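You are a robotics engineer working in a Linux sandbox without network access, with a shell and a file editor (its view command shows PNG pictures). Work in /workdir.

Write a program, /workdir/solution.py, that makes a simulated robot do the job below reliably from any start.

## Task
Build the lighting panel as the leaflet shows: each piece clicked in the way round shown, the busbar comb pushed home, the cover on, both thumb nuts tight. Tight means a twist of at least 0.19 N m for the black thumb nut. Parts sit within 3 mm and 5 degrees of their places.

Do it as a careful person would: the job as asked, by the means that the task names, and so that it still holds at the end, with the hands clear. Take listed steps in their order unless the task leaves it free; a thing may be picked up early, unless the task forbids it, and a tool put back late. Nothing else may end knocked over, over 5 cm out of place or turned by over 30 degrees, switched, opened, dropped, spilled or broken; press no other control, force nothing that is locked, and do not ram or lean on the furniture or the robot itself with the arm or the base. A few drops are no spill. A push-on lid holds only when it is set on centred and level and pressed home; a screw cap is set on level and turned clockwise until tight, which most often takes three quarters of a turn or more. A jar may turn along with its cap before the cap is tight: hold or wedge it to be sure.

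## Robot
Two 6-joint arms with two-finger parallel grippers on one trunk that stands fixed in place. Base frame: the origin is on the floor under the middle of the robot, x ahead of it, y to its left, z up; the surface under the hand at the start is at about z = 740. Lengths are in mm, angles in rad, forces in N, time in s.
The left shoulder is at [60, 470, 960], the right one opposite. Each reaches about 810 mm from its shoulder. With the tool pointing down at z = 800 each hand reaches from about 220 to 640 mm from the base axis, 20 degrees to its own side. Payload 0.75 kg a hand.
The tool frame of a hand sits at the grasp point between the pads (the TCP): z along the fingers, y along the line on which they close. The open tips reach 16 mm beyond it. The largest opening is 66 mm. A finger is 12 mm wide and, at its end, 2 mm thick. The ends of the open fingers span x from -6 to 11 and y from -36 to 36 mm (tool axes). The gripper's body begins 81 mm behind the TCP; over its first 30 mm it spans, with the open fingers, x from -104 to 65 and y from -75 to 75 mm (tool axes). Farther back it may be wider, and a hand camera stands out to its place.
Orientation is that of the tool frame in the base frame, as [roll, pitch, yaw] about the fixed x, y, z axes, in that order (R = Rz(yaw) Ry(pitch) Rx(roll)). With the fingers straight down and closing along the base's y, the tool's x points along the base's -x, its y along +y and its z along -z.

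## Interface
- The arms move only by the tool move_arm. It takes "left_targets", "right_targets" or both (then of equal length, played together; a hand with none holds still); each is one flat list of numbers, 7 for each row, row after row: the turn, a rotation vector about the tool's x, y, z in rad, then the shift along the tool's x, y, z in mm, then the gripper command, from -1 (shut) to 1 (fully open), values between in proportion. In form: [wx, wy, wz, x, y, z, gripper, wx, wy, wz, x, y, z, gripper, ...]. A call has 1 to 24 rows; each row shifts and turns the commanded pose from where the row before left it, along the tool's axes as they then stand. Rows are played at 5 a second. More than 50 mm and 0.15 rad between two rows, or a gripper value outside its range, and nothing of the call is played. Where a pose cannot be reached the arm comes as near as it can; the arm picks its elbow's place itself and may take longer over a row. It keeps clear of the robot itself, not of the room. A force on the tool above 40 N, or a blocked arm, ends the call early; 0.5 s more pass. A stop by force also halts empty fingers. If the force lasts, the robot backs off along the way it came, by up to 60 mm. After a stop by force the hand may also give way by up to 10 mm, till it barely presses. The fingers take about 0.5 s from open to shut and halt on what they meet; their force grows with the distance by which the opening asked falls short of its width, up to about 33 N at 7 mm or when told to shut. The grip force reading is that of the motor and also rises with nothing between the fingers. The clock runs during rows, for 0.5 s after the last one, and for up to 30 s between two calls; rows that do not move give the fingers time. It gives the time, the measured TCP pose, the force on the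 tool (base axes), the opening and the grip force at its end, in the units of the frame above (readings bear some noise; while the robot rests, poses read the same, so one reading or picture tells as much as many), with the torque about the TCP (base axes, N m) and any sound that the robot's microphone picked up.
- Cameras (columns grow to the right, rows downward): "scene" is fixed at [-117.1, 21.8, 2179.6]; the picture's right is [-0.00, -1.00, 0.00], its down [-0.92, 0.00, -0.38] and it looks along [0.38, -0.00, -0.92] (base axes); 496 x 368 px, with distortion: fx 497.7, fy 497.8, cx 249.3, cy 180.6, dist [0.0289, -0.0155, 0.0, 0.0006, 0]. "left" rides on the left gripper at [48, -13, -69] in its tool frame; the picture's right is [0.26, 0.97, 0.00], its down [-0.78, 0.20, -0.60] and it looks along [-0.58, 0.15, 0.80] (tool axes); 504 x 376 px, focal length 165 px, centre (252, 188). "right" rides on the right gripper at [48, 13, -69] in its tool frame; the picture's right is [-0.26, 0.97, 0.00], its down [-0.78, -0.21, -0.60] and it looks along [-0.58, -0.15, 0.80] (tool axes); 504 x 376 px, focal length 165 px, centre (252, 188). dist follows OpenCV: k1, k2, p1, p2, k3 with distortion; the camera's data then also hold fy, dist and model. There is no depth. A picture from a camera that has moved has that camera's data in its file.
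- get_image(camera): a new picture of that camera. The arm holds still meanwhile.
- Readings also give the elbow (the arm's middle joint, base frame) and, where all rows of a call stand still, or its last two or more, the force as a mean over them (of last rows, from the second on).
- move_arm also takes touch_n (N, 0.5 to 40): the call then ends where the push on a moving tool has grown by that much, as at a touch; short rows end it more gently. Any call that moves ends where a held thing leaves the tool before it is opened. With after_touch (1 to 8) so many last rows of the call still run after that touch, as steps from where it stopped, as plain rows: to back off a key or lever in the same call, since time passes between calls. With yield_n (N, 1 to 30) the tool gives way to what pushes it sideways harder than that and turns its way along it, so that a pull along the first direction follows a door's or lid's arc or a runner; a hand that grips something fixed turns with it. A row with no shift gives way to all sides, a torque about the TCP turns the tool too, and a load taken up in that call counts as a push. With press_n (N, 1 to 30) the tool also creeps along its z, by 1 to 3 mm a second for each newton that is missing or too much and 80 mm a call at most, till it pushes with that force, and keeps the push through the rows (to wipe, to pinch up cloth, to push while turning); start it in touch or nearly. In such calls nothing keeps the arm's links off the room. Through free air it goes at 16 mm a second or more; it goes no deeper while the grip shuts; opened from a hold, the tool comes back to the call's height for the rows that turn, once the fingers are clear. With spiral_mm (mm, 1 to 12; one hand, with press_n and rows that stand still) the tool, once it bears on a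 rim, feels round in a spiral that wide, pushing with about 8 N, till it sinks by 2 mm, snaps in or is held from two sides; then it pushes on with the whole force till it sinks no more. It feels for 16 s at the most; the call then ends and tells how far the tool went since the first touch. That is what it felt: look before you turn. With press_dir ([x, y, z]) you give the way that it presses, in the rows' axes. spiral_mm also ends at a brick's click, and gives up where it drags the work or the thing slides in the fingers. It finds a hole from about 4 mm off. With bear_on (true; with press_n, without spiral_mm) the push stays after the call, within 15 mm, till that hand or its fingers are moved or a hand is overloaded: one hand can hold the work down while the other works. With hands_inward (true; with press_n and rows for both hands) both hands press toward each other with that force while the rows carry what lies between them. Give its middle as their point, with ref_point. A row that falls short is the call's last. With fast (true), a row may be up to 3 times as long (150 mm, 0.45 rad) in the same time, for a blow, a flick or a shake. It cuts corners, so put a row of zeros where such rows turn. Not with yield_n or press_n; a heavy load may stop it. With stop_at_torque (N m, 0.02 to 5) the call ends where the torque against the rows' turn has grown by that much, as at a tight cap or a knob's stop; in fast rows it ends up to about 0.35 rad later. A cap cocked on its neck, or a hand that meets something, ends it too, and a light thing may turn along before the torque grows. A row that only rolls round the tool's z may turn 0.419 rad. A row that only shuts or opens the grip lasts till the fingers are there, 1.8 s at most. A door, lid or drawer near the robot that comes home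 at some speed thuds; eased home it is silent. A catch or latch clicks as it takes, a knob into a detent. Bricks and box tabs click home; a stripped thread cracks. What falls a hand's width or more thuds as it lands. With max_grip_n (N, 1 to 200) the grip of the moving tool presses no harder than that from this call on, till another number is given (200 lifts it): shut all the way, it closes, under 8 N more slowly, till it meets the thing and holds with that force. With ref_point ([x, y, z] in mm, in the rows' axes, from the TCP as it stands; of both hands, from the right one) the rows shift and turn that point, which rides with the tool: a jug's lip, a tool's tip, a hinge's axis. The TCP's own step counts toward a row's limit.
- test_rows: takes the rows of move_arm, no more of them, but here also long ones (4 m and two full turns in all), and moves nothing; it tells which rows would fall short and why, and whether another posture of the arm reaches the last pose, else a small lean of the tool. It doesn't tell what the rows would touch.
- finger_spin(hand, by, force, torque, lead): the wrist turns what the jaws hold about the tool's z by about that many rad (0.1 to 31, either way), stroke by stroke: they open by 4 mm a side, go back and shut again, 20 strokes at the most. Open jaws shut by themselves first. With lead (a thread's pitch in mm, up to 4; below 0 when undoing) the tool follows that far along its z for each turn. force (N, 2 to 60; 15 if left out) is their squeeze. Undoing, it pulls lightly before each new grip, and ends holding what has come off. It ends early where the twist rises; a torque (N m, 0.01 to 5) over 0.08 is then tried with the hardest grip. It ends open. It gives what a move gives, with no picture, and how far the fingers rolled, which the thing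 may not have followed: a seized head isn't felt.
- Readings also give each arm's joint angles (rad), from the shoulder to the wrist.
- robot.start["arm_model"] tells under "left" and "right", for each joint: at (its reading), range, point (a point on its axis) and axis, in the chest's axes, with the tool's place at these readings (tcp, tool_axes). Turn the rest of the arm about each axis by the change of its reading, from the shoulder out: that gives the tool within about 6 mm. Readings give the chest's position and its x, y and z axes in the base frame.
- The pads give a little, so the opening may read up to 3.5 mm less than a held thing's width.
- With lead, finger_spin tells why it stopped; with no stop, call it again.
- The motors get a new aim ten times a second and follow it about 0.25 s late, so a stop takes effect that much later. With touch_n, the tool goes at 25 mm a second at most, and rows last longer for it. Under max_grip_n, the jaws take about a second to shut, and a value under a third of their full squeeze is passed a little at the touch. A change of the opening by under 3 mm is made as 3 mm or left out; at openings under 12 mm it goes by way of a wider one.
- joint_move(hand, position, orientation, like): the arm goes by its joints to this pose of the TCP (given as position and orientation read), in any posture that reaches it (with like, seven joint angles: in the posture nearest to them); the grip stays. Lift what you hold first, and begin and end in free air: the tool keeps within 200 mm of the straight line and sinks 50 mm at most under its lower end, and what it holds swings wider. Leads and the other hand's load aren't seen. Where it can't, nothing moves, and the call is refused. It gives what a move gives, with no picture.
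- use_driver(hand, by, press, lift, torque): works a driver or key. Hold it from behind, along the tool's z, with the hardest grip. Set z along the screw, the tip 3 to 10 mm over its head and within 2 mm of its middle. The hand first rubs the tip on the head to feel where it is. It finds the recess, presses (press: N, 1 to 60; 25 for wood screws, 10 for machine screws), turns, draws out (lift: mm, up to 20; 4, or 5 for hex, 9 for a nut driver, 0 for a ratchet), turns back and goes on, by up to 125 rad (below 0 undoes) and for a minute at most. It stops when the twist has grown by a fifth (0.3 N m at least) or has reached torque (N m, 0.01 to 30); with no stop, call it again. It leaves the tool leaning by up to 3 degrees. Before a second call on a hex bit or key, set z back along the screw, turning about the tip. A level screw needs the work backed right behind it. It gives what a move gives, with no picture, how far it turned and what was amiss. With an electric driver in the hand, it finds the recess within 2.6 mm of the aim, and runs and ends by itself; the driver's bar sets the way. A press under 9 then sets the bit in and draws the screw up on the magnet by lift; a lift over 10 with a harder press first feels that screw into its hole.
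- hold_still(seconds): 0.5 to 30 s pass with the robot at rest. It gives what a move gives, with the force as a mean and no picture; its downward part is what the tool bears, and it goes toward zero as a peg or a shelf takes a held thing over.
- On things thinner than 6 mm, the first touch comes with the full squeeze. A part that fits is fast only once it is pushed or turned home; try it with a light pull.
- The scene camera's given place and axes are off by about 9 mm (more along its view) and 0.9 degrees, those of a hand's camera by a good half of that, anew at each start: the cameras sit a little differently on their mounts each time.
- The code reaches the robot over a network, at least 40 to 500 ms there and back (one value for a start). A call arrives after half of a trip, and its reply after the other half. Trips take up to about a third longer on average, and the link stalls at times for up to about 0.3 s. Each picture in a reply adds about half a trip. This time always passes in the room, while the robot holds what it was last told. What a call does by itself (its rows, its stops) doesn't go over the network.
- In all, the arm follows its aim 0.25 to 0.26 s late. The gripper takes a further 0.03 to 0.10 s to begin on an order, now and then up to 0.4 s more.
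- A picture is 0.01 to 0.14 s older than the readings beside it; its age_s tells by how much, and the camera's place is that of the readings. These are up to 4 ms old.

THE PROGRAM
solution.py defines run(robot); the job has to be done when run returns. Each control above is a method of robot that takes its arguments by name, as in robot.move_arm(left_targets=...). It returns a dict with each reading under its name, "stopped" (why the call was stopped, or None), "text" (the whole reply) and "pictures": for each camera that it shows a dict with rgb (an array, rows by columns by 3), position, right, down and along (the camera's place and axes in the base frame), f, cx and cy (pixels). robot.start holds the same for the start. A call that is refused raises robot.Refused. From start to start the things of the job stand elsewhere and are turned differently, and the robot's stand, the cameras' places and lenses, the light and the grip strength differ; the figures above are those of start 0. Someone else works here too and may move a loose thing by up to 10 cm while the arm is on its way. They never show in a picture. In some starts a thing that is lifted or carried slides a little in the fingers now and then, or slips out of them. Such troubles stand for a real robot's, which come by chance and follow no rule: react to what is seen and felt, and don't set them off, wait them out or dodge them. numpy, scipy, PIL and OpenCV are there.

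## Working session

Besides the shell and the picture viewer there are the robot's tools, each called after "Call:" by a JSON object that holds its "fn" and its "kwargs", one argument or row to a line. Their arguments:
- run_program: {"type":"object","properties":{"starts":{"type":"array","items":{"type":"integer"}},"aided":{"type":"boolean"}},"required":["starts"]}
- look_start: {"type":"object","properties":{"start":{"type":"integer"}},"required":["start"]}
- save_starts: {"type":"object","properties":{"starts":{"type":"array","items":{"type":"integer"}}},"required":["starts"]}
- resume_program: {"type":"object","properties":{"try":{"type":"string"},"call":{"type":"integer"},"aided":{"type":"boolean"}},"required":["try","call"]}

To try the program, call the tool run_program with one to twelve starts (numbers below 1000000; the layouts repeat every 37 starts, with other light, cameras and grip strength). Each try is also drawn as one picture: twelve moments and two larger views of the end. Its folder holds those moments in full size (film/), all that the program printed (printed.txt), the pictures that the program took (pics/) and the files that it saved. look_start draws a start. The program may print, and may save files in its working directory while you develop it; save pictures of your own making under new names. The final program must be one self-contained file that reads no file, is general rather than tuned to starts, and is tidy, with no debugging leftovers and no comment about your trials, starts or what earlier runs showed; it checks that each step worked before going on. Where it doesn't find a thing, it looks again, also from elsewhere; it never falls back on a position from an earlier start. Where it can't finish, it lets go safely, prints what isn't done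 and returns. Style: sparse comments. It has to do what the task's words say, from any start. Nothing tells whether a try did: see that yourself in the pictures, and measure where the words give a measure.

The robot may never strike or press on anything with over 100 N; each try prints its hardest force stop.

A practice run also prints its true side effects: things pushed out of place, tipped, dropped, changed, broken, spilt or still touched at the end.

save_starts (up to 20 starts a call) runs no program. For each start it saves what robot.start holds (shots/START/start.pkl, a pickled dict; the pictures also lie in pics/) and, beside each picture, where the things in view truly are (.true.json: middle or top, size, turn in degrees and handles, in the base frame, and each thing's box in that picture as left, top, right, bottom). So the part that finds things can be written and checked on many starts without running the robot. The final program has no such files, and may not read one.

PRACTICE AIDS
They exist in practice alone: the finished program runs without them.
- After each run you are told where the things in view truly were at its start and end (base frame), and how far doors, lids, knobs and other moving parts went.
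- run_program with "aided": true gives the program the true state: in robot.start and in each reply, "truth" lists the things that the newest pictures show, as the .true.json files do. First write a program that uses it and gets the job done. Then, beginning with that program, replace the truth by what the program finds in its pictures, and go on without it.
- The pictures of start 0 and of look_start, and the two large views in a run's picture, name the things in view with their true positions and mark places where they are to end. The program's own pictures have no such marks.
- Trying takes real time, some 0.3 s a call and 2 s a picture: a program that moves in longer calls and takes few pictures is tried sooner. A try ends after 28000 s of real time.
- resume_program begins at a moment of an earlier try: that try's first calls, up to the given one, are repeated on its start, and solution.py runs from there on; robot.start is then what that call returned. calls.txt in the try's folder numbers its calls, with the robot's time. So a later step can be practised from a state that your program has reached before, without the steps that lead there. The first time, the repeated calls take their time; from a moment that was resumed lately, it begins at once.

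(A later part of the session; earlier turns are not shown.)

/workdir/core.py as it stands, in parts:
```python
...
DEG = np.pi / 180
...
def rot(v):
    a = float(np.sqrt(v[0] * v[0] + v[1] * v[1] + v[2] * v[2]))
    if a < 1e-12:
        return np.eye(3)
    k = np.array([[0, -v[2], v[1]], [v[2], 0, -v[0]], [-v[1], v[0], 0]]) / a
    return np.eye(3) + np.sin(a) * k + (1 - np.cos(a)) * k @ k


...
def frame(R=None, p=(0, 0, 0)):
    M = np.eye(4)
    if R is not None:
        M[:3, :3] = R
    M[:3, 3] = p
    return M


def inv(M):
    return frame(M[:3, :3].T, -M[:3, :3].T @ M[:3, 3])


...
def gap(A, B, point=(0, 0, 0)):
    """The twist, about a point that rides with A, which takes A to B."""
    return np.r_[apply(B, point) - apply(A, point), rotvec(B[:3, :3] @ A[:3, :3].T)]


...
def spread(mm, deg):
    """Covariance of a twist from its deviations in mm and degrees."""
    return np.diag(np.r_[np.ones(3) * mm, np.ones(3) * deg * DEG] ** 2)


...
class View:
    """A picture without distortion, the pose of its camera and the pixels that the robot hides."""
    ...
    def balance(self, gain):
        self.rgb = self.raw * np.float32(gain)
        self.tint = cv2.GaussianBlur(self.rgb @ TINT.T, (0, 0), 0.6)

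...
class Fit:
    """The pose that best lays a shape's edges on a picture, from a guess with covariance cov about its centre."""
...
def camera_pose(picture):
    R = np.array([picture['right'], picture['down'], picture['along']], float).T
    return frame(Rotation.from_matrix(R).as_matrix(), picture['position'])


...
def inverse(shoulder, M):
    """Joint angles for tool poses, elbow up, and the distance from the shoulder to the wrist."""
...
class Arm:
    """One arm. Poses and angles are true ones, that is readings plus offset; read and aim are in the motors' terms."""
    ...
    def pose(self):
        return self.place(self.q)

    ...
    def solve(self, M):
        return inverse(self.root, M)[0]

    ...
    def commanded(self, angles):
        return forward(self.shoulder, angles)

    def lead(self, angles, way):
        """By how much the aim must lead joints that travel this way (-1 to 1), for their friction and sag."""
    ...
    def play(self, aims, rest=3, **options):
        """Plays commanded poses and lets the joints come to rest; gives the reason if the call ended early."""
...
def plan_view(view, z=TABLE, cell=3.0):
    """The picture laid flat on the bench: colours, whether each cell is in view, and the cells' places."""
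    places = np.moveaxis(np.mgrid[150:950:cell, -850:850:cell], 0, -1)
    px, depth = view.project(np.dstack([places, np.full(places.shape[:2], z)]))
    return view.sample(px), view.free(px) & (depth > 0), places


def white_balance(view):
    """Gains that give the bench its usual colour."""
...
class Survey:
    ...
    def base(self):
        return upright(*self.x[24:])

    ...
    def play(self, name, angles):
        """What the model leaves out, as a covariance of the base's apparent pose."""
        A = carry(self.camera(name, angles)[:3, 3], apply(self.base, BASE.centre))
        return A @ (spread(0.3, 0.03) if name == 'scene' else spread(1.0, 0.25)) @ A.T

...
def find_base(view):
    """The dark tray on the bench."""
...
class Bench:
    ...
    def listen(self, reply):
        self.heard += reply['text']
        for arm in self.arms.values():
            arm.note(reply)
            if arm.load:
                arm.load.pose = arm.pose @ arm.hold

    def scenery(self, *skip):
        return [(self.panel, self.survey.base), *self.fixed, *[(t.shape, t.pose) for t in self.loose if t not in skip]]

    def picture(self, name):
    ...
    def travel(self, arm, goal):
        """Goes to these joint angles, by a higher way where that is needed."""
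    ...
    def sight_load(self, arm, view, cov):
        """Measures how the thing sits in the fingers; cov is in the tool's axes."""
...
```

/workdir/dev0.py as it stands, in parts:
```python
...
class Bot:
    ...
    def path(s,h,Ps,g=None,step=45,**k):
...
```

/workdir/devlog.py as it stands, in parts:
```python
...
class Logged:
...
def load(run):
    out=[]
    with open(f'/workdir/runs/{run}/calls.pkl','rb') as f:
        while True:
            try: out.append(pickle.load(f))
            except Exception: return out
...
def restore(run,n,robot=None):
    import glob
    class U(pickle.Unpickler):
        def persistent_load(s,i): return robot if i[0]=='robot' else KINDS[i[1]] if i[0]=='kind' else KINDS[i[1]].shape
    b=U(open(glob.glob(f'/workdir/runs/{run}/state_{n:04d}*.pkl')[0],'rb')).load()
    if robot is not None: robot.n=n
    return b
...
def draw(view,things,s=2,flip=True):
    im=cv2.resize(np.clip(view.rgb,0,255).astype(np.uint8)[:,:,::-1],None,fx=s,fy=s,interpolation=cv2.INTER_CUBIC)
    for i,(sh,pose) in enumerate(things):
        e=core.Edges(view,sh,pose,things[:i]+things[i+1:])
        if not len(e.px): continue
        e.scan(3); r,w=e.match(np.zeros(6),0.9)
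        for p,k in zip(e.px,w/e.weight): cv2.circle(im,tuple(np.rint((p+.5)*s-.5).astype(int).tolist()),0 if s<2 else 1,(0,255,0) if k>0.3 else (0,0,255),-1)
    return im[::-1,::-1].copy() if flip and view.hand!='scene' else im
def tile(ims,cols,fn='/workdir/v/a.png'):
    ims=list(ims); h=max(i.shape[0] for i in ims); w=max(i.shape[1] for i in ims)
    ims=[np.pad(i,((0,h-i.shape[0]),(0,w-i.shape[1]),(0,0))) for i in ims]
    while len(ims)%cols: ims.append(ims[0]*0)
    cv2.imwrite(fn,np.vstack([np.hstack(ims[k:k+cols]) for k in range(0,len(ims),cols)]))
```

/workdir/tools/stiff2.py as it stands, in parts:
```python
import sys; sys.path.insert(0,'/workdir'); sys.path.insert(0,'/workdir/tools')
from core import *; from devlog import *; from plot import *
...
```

```bash
cd /workdir
cat > tools/aims.py <<'E'
import sys; sys.path.insert(0,'/workdir')
from core import *; from devlog import *
def trace(run,h,aim=None):
    L=load(run); sh=np.array([60,470*(1 if h=='left' else -1),960.]); out=[]
    for i,(n,k,r) in enumerate(L):
        told=frame(Rotation.from_euler('xyz',r[h+'_orientation']).as_matrix(),r[h+'_position']) if h+'_position' in r else None
        if n=='joint_move' and k['hand']==h: aim=frame(Rotation.from_euler('xyz',k['orientation']).as_matrix(),k['position']); out.append((i,'J',aim,told,k,r))
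        if n=='move_arm' and h+'_targets' in k:
            if aim is None: aim=told
            rows=np.reshape(k[h+'_targets'],(-1,7))
            for w in rows: aim=aim@frame(rot(w[:3]),w[3:6])
            out.append((i,f'{len(rows)}'+('R' if np.abs(rows[:,:3]).max() else 's'),aim,told,k,r))
    return sh,out
if __name__=='__main__':
    a=sys.argv; aim=restore(a[5],int(a[6])).arms[a[2]].aim if len(a)>5 else None
    sh,out=trace(a[1],a[2],aim); pa=pq=None; arm=Arm.__new__(Arm); arm.learnt=np.zeros((2,6))
    for i,n,aim,told,k,r in out:
        A,q=inverse(sh,aim)[0]/DEG,inverse(sh,told)[0]/DEG
        if pa is not None and int(a[3])<=i<=int(a[4]): print(i,n,'da',(A-pa)[:5],'dq',(q-pq)[:5],'lag',(A-q-arm.lead(q*DEG,np.zeros(6))/DEG)[:5],'e %.0f'%q[2])
        pa,pq=A,q
E
python3 tools/aims.py 020_start0 right 13 38 014_start0 27
```

```text
13 18R da [ 15.28  41.43 -74.03 -19.69  15.38] dq [ 15.21  40.66 -74.2  -19.76  15.61] lag [-0.01  0.5   0.06  0.19 -0.28] e 50
15 6R da [ 0.08 -1.65  1.23 -0.65 -1.94] dq [ 0.09  0.14  0.69 -0.5  -1.94] lag [-0.02 -1.29  0.6   0.05 -0.28] e 51
16 4s da [-0.1   0.66 -1.03 -0.08  0.38] dq [-0.06 -0.09 -0.03  0.06  0.22] lag [-0.06 -0.54 -0.41 -0.1  -0.12] e 51
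17 4s da [ 0.32  0.4  -0.11 -0.03 -0.4 ] dq [ 0.04 -0.09 -0.16 -0.15 -0.35] lag [ 0.21 -0.05 -0.35  0.03 -0.16] e 51
18 4s da [ 0.08 -1.08  1.17 -0.   -0.11] dq [ 0.05 -0.05  0.58 -0.05 -0.04] lag [ 0.23 -1.08  0.23  0.07 -0.24] e 51
19 4s da [ 0.03  0.98 -0.91  0.01 -0.08] dq [ 0.02 -0.12  0.21  0.05 -0.24] lag [ 0.24  0.02 -0.88  0.03 -0.07] e 52
20 5s da [ 0.06  0.23  2.28  0.87 -2.27] dq [-0.03 -0.01  0.79  0.86 -1.95] lag [ 0.33  0.27  0.6   0.04 -0.39] e 52
21 5R da [-0.33  1.64  0.48 -0.75  0.91] dq [-0.03 -0.12  0.33  0.17 -0.28] lag [ 0.03  2.04  0.75 -0.88  0.8 ] e 53
22 7R da [-0.03 -4.02 -1.51  0.22  0.75] dq [ 0.08 -1.24  0.79 -0.54  1.19] lag [-0.08 -0.75 -1.55 -0.12  0.35] e 53
23 4R da [-0.4   1.76 -0.31 -0.25  1.32] dq [-0.24 -0.01 -0.53 -0.46  1.27] lag [-0.25  1.02 -1.33  0.1   0.4 ] e 53
25 5R da [ 0.23 -0.11  2.4   0.94 -2.5 ] dq [-0.05  0.16  0.88  0.6  -2.08] lag [ 0.03  0.76  0.19  0.44 -0.02] e 54
26 4s da [ 0.34  0.48 -1.29 -0.43  0.58] dq [ 0.24  0.4  -0.1  -0.17  0.14] lag [ 0.13  0.83 -1.    0.18  0.42] e 54
27 4s da [-0.53  0.57 -1.78 -0.21  1.31] dq [-0.09  0.44 -1.71 -0.08  1.57] lag [-0.32  0.97 -1.07  0.05  0.16] e 52
28 4s da [-0.09  0.21 -0.31  0.    0.12] dq [-0.06  0.5  -0.73  0.07  0.18] lag [-0.34  0.68 -0.64 -0.02  0.11] e 51
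29 4s da [-0.06 -0.12 -0.26 -0.11  0.37] dq [-0.   -0.05 -0.03 -0.16  0.21] lag [-0.4   0.61 -0.88  0.04  0.27] e 51
30 5s da [ 0.61  0.25  1.97  0.53 -2.25] dq [-0.    0.08  0.71  0.35 -1.84] lag [ 0.22  0.79  0.38  0.22 -0.14] e 52
31 5R da [-0.22  1.13  0.7  -0.93  0.65] dq [-0.03  0.02  0.03  0.15 -0.11] lag [ 0.03  1.89  1.04 -0.86  0.61] e 52
32 7R da [-0.03 -3.87 -1.81  0.21  0.94] dq [-0.01 -0.47 -0.95 -0.88  2.24] lag [ 0.01 -1.51  0.18  0.23 -0.69] e 51
33 4R da [-0.56 -1.52  4.18  1.07 -1.65] dq [-0.37 -1.88  3.9   0.88 -2.11] lag [-0.17 -1.16  0.47  0.42 -0.23] e 55
35 5R da [-0.25  2.84 -2.11  0.65  1.51] dq [-0.18  0.9  -0.92  0.86  1.27] lag [-0.24  0.78 -0.72  0.21  0.  ] e 54
36 4s da [-0.07  0.69 -1.3  -0.19  0.57] dq [-0.06  0.9  -1.69  0.14  0.8 ] lag [-0.25  0.58 -0.33 -0.12 -0.22] e 52
37 4s da [-0.07 -0.1  -0.2  -0.08  0.3 ] dq [-0.06 -0.1   0.02 -0.17  0.11] lag [-0.26  0.58 -0.55 -0.03 -0.03] e 52
38 4s da [ 0.47 -0.5   0.65 -0.12 -0.35] dq [ 0.01  0.03 -0.01 -0.09 -0.35] lag [ 0.2   0.06  0.12 -0.06 -0.03] e 52
```

```bash
cd /workdir && cat > solution.py <<'E'
import sys; sys.path.insert(0,'/workdir')
from core import *
from devlog import *
def run(robot):
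    robot=Logged(robot); b=restore('020_start0',39,robot); b.wood=None; S=b.survey
    arm=b.arms['right']; seat=S.base@frame(p=(45,0,5.1))
    b.travel(arm,arm.solve(seat@frame(p=(0,0,60))@inv(arm.hold)))
    def jm(q):
        M=arm.commanded(q); like=np.array([q[0],q[1],0,q[2],q[3],q[4],q[5]])*[-arm.side,1,1,1,-arm.side,1,-arm.side]
        b.listen(robot.joint_move(hand=arm.hand,position=M[:3,3].tolist(),like=like.tolist(),orientation=Rotation.from_matrix(M[:3,:3]).as_euler('xyz').tolist())); arm.aim=M
    arm.learnt*=0
    q=arm.read+arm.lead(arm.read,np.zeros(6))
    for k in [1,1,1,1,1,0,0,-1,-1,-1,-1,-1,-1,-1,0,1,1,1,1,1]:
        q=q+k*0.3*DEG*np.array([1,1,-1,1,1,1]); t0=robot.last.get('time_s',0); p=arm.read; jm(q); t=robot.last['time_s']-t0; p1=arm.read; arm.play([arm.aim],rest=2)
        print(k,'%.1f'%t,(q-arm.read-arm.lead(arm.read,np.zeros(6)))/DEG,((arm.read-p)/DEG)[:3],((arm.read-p1)/DEG)[:3])
E
```

```text
(no output)
```

Call:
{"fn": "resume_program", "kwargs": {
  "try": "020_start0",
  "call": 39,
  "aided": true
}}

```text
start 0: the program ran to its end; ended at 130 s after 41 calls; force stops 0; side effects: lb blue1 is still touched; picture: runs/021_start0/film.png
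truly, at the start (base frame, mm): busbar comb middle [332.0, 77.0, 748.0], turned 89.0 degrees; white panel cover middle [408.0, 410.0, 766.0], turned -91.0 degrees; blue neutral bar middle [574.0, 322.0, 748.0], turned -150.0 degrees; green earth bar middle [698.0, 419.0, 748.0], turned -154.0 degrees; red main switch middle [504.0, -431.0, 758.0], turned 16.0 degrees; black earth leakage trip middle [407.0, -116.0, 758.0], turned -13.0 degrees; green breaker middle [367.0, -265.0, 778.0], turned -91.0 degrees; green breaker middle [597.0, -148.0, 778.0], turned -80.0 degrees; yellow breaker middle [398.0, -327.0, 778.0], turned -68.0 degrees; blue breaker middle [334.0, -210.0, 778.0], turned -81.0 degrees; blue breaker middle [521.0, -268.0, 778.0], turned -107.0 degrees; grey time switch middle [634.0, -293.0, 758.0], turned -170.0 degrees; white blanking piece middle [320.0, -61.0, 749.0], turned -166.0 degrees; black end stop middle [636.0, -68.0, 745.0], turned -52.0 degrees; black thumb nut middle [766.0, -360.0, 748.0], turned 75.0 degrees; black thumb nut middle [555.0, -335.0, 748.0], turned 175.0 degrees
truly, at the end (base frame, mm): busbar comb middle [332.0, 77.0, 748.0], turned 89.0 degrees; white panel cover middle [408.0, 410.0, 766.0], turned -91.0 degrees; blue neutral bar middle [574.0, 322.0, 748.0], turned -150.0 degrees; green earth bar middle [698.0, 419.0, 748.0], turned -154.0 degrees; red main switch middle [504.0, -431.0, 758.0], turned 16.0 degrees; black earth leakage trip middle [407.0, -116.0, 758.0], turned -13.0 degrees; green breaker middle [367.0, -265.0, 778.0], turned -91.0 degrees; green breaker middle [597.0, -148.0, 778.0], turned -80.0 degrees; yellow breaker middle [398.0, -327.0, 778.0], turned -68.0 degrees; blue breaker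 middle [464.0, 35.0, 839.0], turned -89.0 degrees; blue breaker middle [521.0, -268.0, 778.0], turned -107.0 degrees; grey time switch middle [634.0, -293.0, 758.0], turned -170.0 degrees; white blanking piece middle [320.0, -61.0, 749.0], turned -166.0 degrees; black end stop middle [636.0, -68.0, 745.0], turned -52.0 degrees; black thumb nut middle [766.0, -360.0, 748.0], turned 75.0 degrees; black thumb nut middle [555.0, -335.0, 748.0], turned 175.0 degrees
1 0.8 [ 0.28  0.25 -0.22  0.27 -0.23  0.03] [ 0.02  0.05 -0.08] [ 0.02  0.02 -0.04]
1 0.9 [ 0.07  0.46 -0.32  0.04 -0.13 -0.07] [ 0.5   0.09 -0.19] [ 0.05  0.08 -0.19]
1 0.8 [ 0.21  0.84 -0.87  0.13  0.15  0.2 ] [ 0.17 -0.08  0.25] [ 0.04 -0.06  0.17]
1 0.9 [ 0.18  0.94 -1.    0.38  0.2   0.05] [ 0.33  0.2  -0.17] [ 0.   -0.04  0.07]
1 0.8 [ 0.24  0.62 -0.31  0.47 -0.42  0.28] [ 0.24  0.62 -0.99] [ 0.04  0.07 -0.15]
0 0.8 [ 0.2   0.63 -0.35  0.51 -0.26  0.25] [ 0.04 -0.01  0.04] [ 0.03 -0.03  0.08]
0 0.8 [ 0.18  0.59 -0.26  0.53 -0.29  0.21] [ 0.01  0.05 -0.09] [ 0.01  0.02 -0.04]
-1 0.8 [-0.1   0.25 -0.52 -0.04 -0.16  0.04] [-0.02  0.03  0.57] [-0.02 -0.02  0.1 ]
-1 0.9 [-0.2  -0.13 -0.   -0.25 -0.09 -0.16] [-0.2   0.08 -0.22] [-0.01  0.   -0.  ]
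-1 0.8 [-0.12 -0.33  0.08 -0.35 -0.44 -0.06] [-0.38 -0.1   0.22] [-0.03 -0.01 -0.01]
-1 0.9 [-0.25 -0.55  0.32  0.11 -0.25 -0.25] [-0.17 -0.08  0.06] [-0.04 -0.07  0.12]
-1 0.8 [-0.19 -0.88  0.2  -0.19 -0.23 -0.18] [-0.36  0.02  0.42] [ 0.02 -0.04  0.17]
-1 0.8 [-0.2  -0.93 -0.11 -0.13  0.08  0.07] [-0.29 -0.24  0.61] [-0.01 -0.14  0.3 ]
-1 0.9 [-0.18 -1.24  0.29 -0.13 -0.47 -0.15] [-0.32  0.01 -0.1 ] [-0.07 -0.06  0.09]
0 0.9 [-0.21 -1.16  0.26 -0.02 -0.42 -0.25] [ 0.03 -0.09  0.03] [-0.01 -0.   -0.07]
1 0.8 [ 0.13 -0.83 -0.2  -0.03  0.26  0.14] [-0.04 -0.03  0.15] [-0.01 -0.1   0.26]
1 0.9 [ 0.17 -0.42 -0.59  0.36  0.29 -0.04] [ 0.26 -0.11  0.1 ] [ 0.05 -0.   -0.06]
1 0.8 [ 0.32 -0.1  -0.72 -0.14  0.13  0.38] [ 0.15 -0.02 -0.18] [ 0.02 -0.06  0.05]
1 0.9 [ 0.19  0.21 -0.69  0.21  0.14  0.06] [ 0.44 -0.01 -0.32] [ 0.03 -0.08  0.09]
1 0.8 [ 0.22  0.49 -0.97  0.26  0.46  0.31] [ 0.27  0.02 -0.02] [ 0.03 -0.    0.  ]
```

```bash
cd /workdir
cat > tools/t2.py <<'E'
import sys; sys.path.insert(0,'/workdir')
from core import *; from devlog import *
b=restore('020_start0',39); arm=b.arms['right']; L=load('020_start0'); snap=False; ims=[]
for n,k,r in L:
    b.listen(r)
    if 'snap' in r['text']: snap=True
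    if 'pop' in r['text']: snap=False
    if n=='get_image' and snap:
        class R: get_image=staticmethod(lambda camera:r)
        b.robot=R; v=b.picture('right'); f=b.sight_load(arm,v,spread(2,2)); g=Fit(v,b.panel,b.survey.base,spread(3,1),b.scenery()[1:])
        t=gap(np.eye(4),inv(g.pose@frame(p=(45,0,5.1)))@f.pose); print(t[:3],t[3:]/DEG,'base',g.twist[:3],g.twist[3:]/DEG,'held',f.twist[:3],f.twist[3:]/DEG,np.sqrt(np.diag(np.linalg.inv(f.info)))[:3],np.sqrt(np.diag(np.linalg.inv(g.info)))[:3])
        im=draw(v,[(b.panel,g.pose),(arm.load.shape,f.pose)],4)
tile([im[300:1500,300:1800]],1)
E
python3 tools/t2.py
```

```text
[-0.12 -0.8  -1.68] [-0.65 -0.08  0.74] base [0.2  0.49 0.87] [-0.09  0.1  -0.13] held [-0.48 -0.2   0.6 ] [-0.6   1.35  0.4 ] [0.46 0.3  0.46] [0.06 0.11 0.06]
[ 0.39 -0.47 -1.57] [-0.41 -0.62  0.01] base [0.07 0.45 1.13] [-0.04  0.12 -0.08] held [-0.16  0.07  0.33] [0.23 0.85 0.37] [0.36 0.32 0.47] [0.06 0.11 0.06]
[-0.25 -0.69 -1.54] [-0.5   0.01 -0.55] base [0.15 0.41 0.92] [-0.06  0.17 -0.  ] held [-0.3  -0.46  0.22] [-1.52  0.91 -0.01] [0.43 0.31 0.46] [0.06 0.11 0.06]
```

View /workdir/v/a.png

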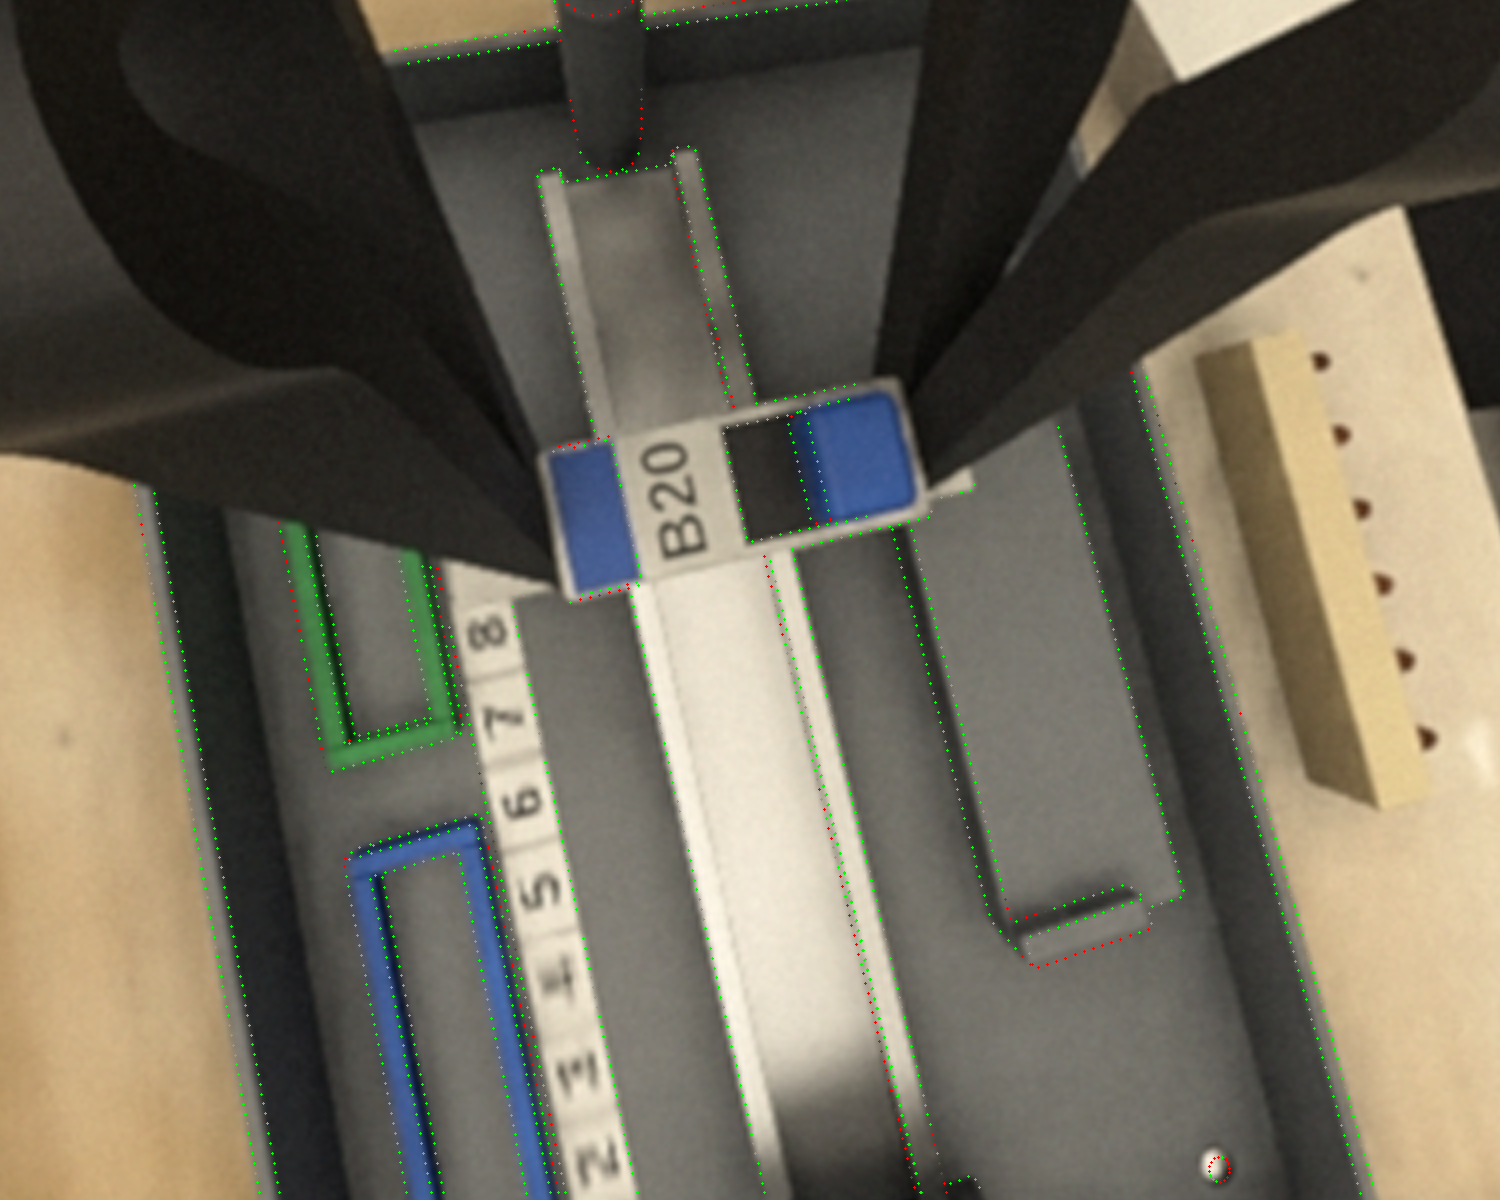

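```bash
cd /workdir && cat > tools/shots.py <<'E'
import sys,json,glob; sys.path.insert(0,'/workdir'); sys.path.insert(0,'/workdir/tools')
from core import *; from devlog import *
def shot(s):
    st=pickle.load(open(f'/workdir/shots/{s}/start.pkl','rb')); d=json.load(open(glob.glob(f'/workdir/shots/{s}/pics/*scene.true.json')[0]))
    return st,(d['things'] if isinstance(d,dict) else d)
def scene(s):
    st,T=shot(s); p=st['pictures']['scene']; v=View(p,camera_pose(p),'scene'); v.balance(white_balance(v)); return v,T
E
python3 - <<'E'
import sys; sys.path.insert(0,'/workdir/tools')
from shots import *
import collections
D=collections.defaultdict(list); ims=[]
for s in range(37):
    v,T=scene(s); base=find_base(v).pose[:2,3]
    for t in T: D[t['name']].append([*t['centre'][:2],*(t['centre'][:2]-base),min(np.hypot(t['centre'][0]-60,t['centre'][1]-y) for y in(-470,470)),t['yaw'],t['tilt']])
    rgb,seen,pl=plan_view(v); im=np.clip(rgb*seen[...,None],0,255).astype(np.uint8)[::-1,::-1,::-1].copy()
    cv2.putText(im,str(s),(5,20),0,.7,(0,0,255),2); ims.append(im)
for k,a in D.items():
    a=np.array(a); print(f'{k:26s}',len(a),'x',a[:,0].min(),a[:,0].max(),'y',a[:,1].min(),a[:,1].max(),'dx %d %d dy %d %d'%(a[:,2].min(),a[:,2].max(),a[:,3].min(),a[:,3].max()),'reach max %d'%a[:,4].max(),'lying',(a[:,6]>5).sum())
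print([r[5] for r in D['white panel cover']]); print([r[5] for r in D['busbar comb']])
tile(ims[:36:2],3)
E
```

```text
busbar comb                37 x 232.0 594.0 y -174.0 408.0 dx -200 198 dy -200 243 reach max 666 lying 0
white panel cover          37 x 325.0 649.0 y 178.0 611.0 dx -78 164 dy 276 453 reach max 605 lying 0
blue neutral bar           37 x 251.0 734.0 y 94.0 658.0 dx -127 321 dy 8 519 reach max 688 lying 37
green earth bar            37 x 501.0 731.0 y 210.0 573.0 dx 121 303 dy 169 494 reach max 682 lying 37
red main switch            37 x 282.0 715.0 y -683.0 -45.0 dx -146 301 dy -515 -137 reach max 719 lying 36
black earth leakage trip   37 x 228.0 669.0 y -554.0 204.0 dx -178 265 dy -507 86 reach max 649 lying 34
green breaker              74 x 246.0 597.0 y -496.0 26.0 dx -142 140 dy -395 -163 reach max 626 lying 0
yellow breaker             37 x 267.0 464.0 y -590.0 -125.0 dx -154 32 dy -441 -336 reach max 435 lying 0
blue breaker               74 x 244.0 579.0 y -495.0 -15.0 dx -150 151 dy -357 -178 reach max 626 lying 0
grey time switch           37 x 334.0 694.0 y -487.0 176.0 dx -69 265 dy -526 112 reach max 706 lying 37
white blanking piece       37 x 265.0 721.0 y -492.0 201.0 dx -190 285 dy -569 103 reach max 694 lying 35
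black end stop             37 x 245.0 700.0 y -661.0 186.0 dx -189 282 dy -540 101 reach max 717 lying 36
black thumb nut            74 x 247.0 766.0 y -587.0 109.0 dx -181 343 dy -524 -113 reach max 724 lying 0
[-91.0, 91.0, -89.0, 6.0, -176.0, 74.0, 83.0, -101.0, 92.0, -84.0, -104.0, 87.0, 64.0, -101.0, -92.0, 90.0, 75.0, -179.0, -86.0, -90.0, -87.0, -91.0, -81.0, 90.0, -94.0, -98.0, -115.0, -97.0, -80.0, 110.0, 0.0, -100.0, -91.0, -86.0, -95.0, -97.0, -96.0]
[89.0, -98.0, 77.0, 89.0, 130.0, 94.0, 110.0, -100.0, 64.0, 71.0, 94.0, 80.0, -67.0, 22.0, 73.0, -104.0, 53.0, 97.0, -12.0, -43.0, -113.0, -56.0, 130.0, -75.0, 89.0, 77.0, -76.0, 89.0, 67.0, 134.0, 79.0, 30.0, 99.0, -140.0, 92.0, -102.0, -53.0]
```

View /workdir/v/a.png

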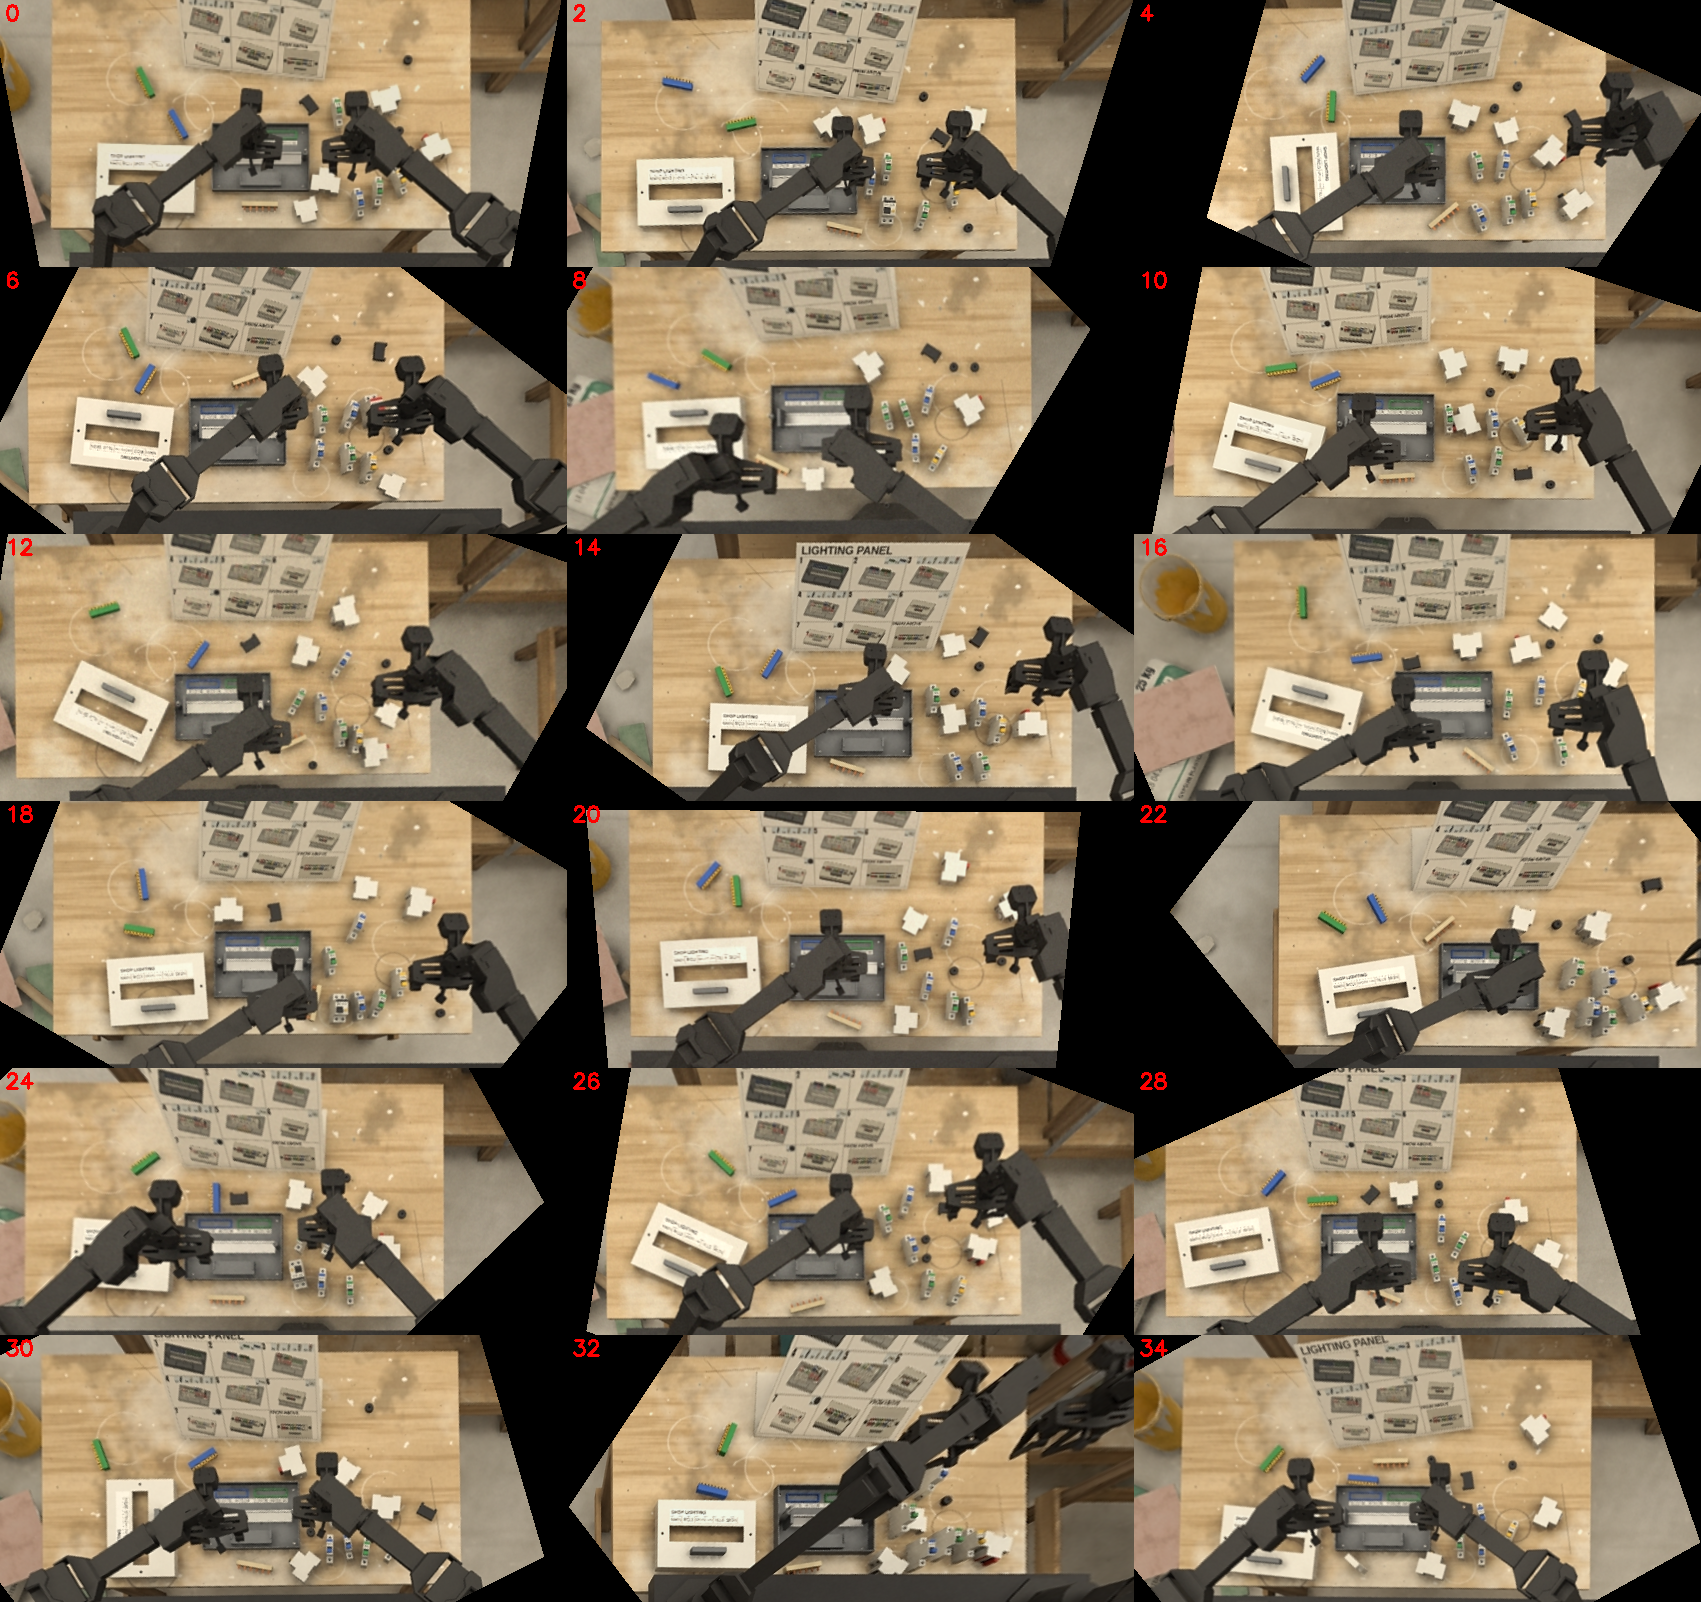

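```bash
cd /workdir && ls && wc -l src/*.py && cat build.sh
```

```text
__pycache__
base0.pkl
build.sh
core.py
dev0.py
devlog.py
fing.pkl
params.pkl
params0.pkl
pics
runs
shots
solution.py
src
start0
tools
v
   79 src/10_geom.py
  119 src/20_shape.py
  107 src/30_parts.py
  198 src/40_view.py
   96 src/45_hand.py
  231 src/50_arm.py
  105 src/60_sight.py
  168 src/70_bench.py
  192 src/80_plan.py
   46 src/90_job.py
 1341 total
#!/bin/bash
cd /workdir; cat src/*.py > core.py
```

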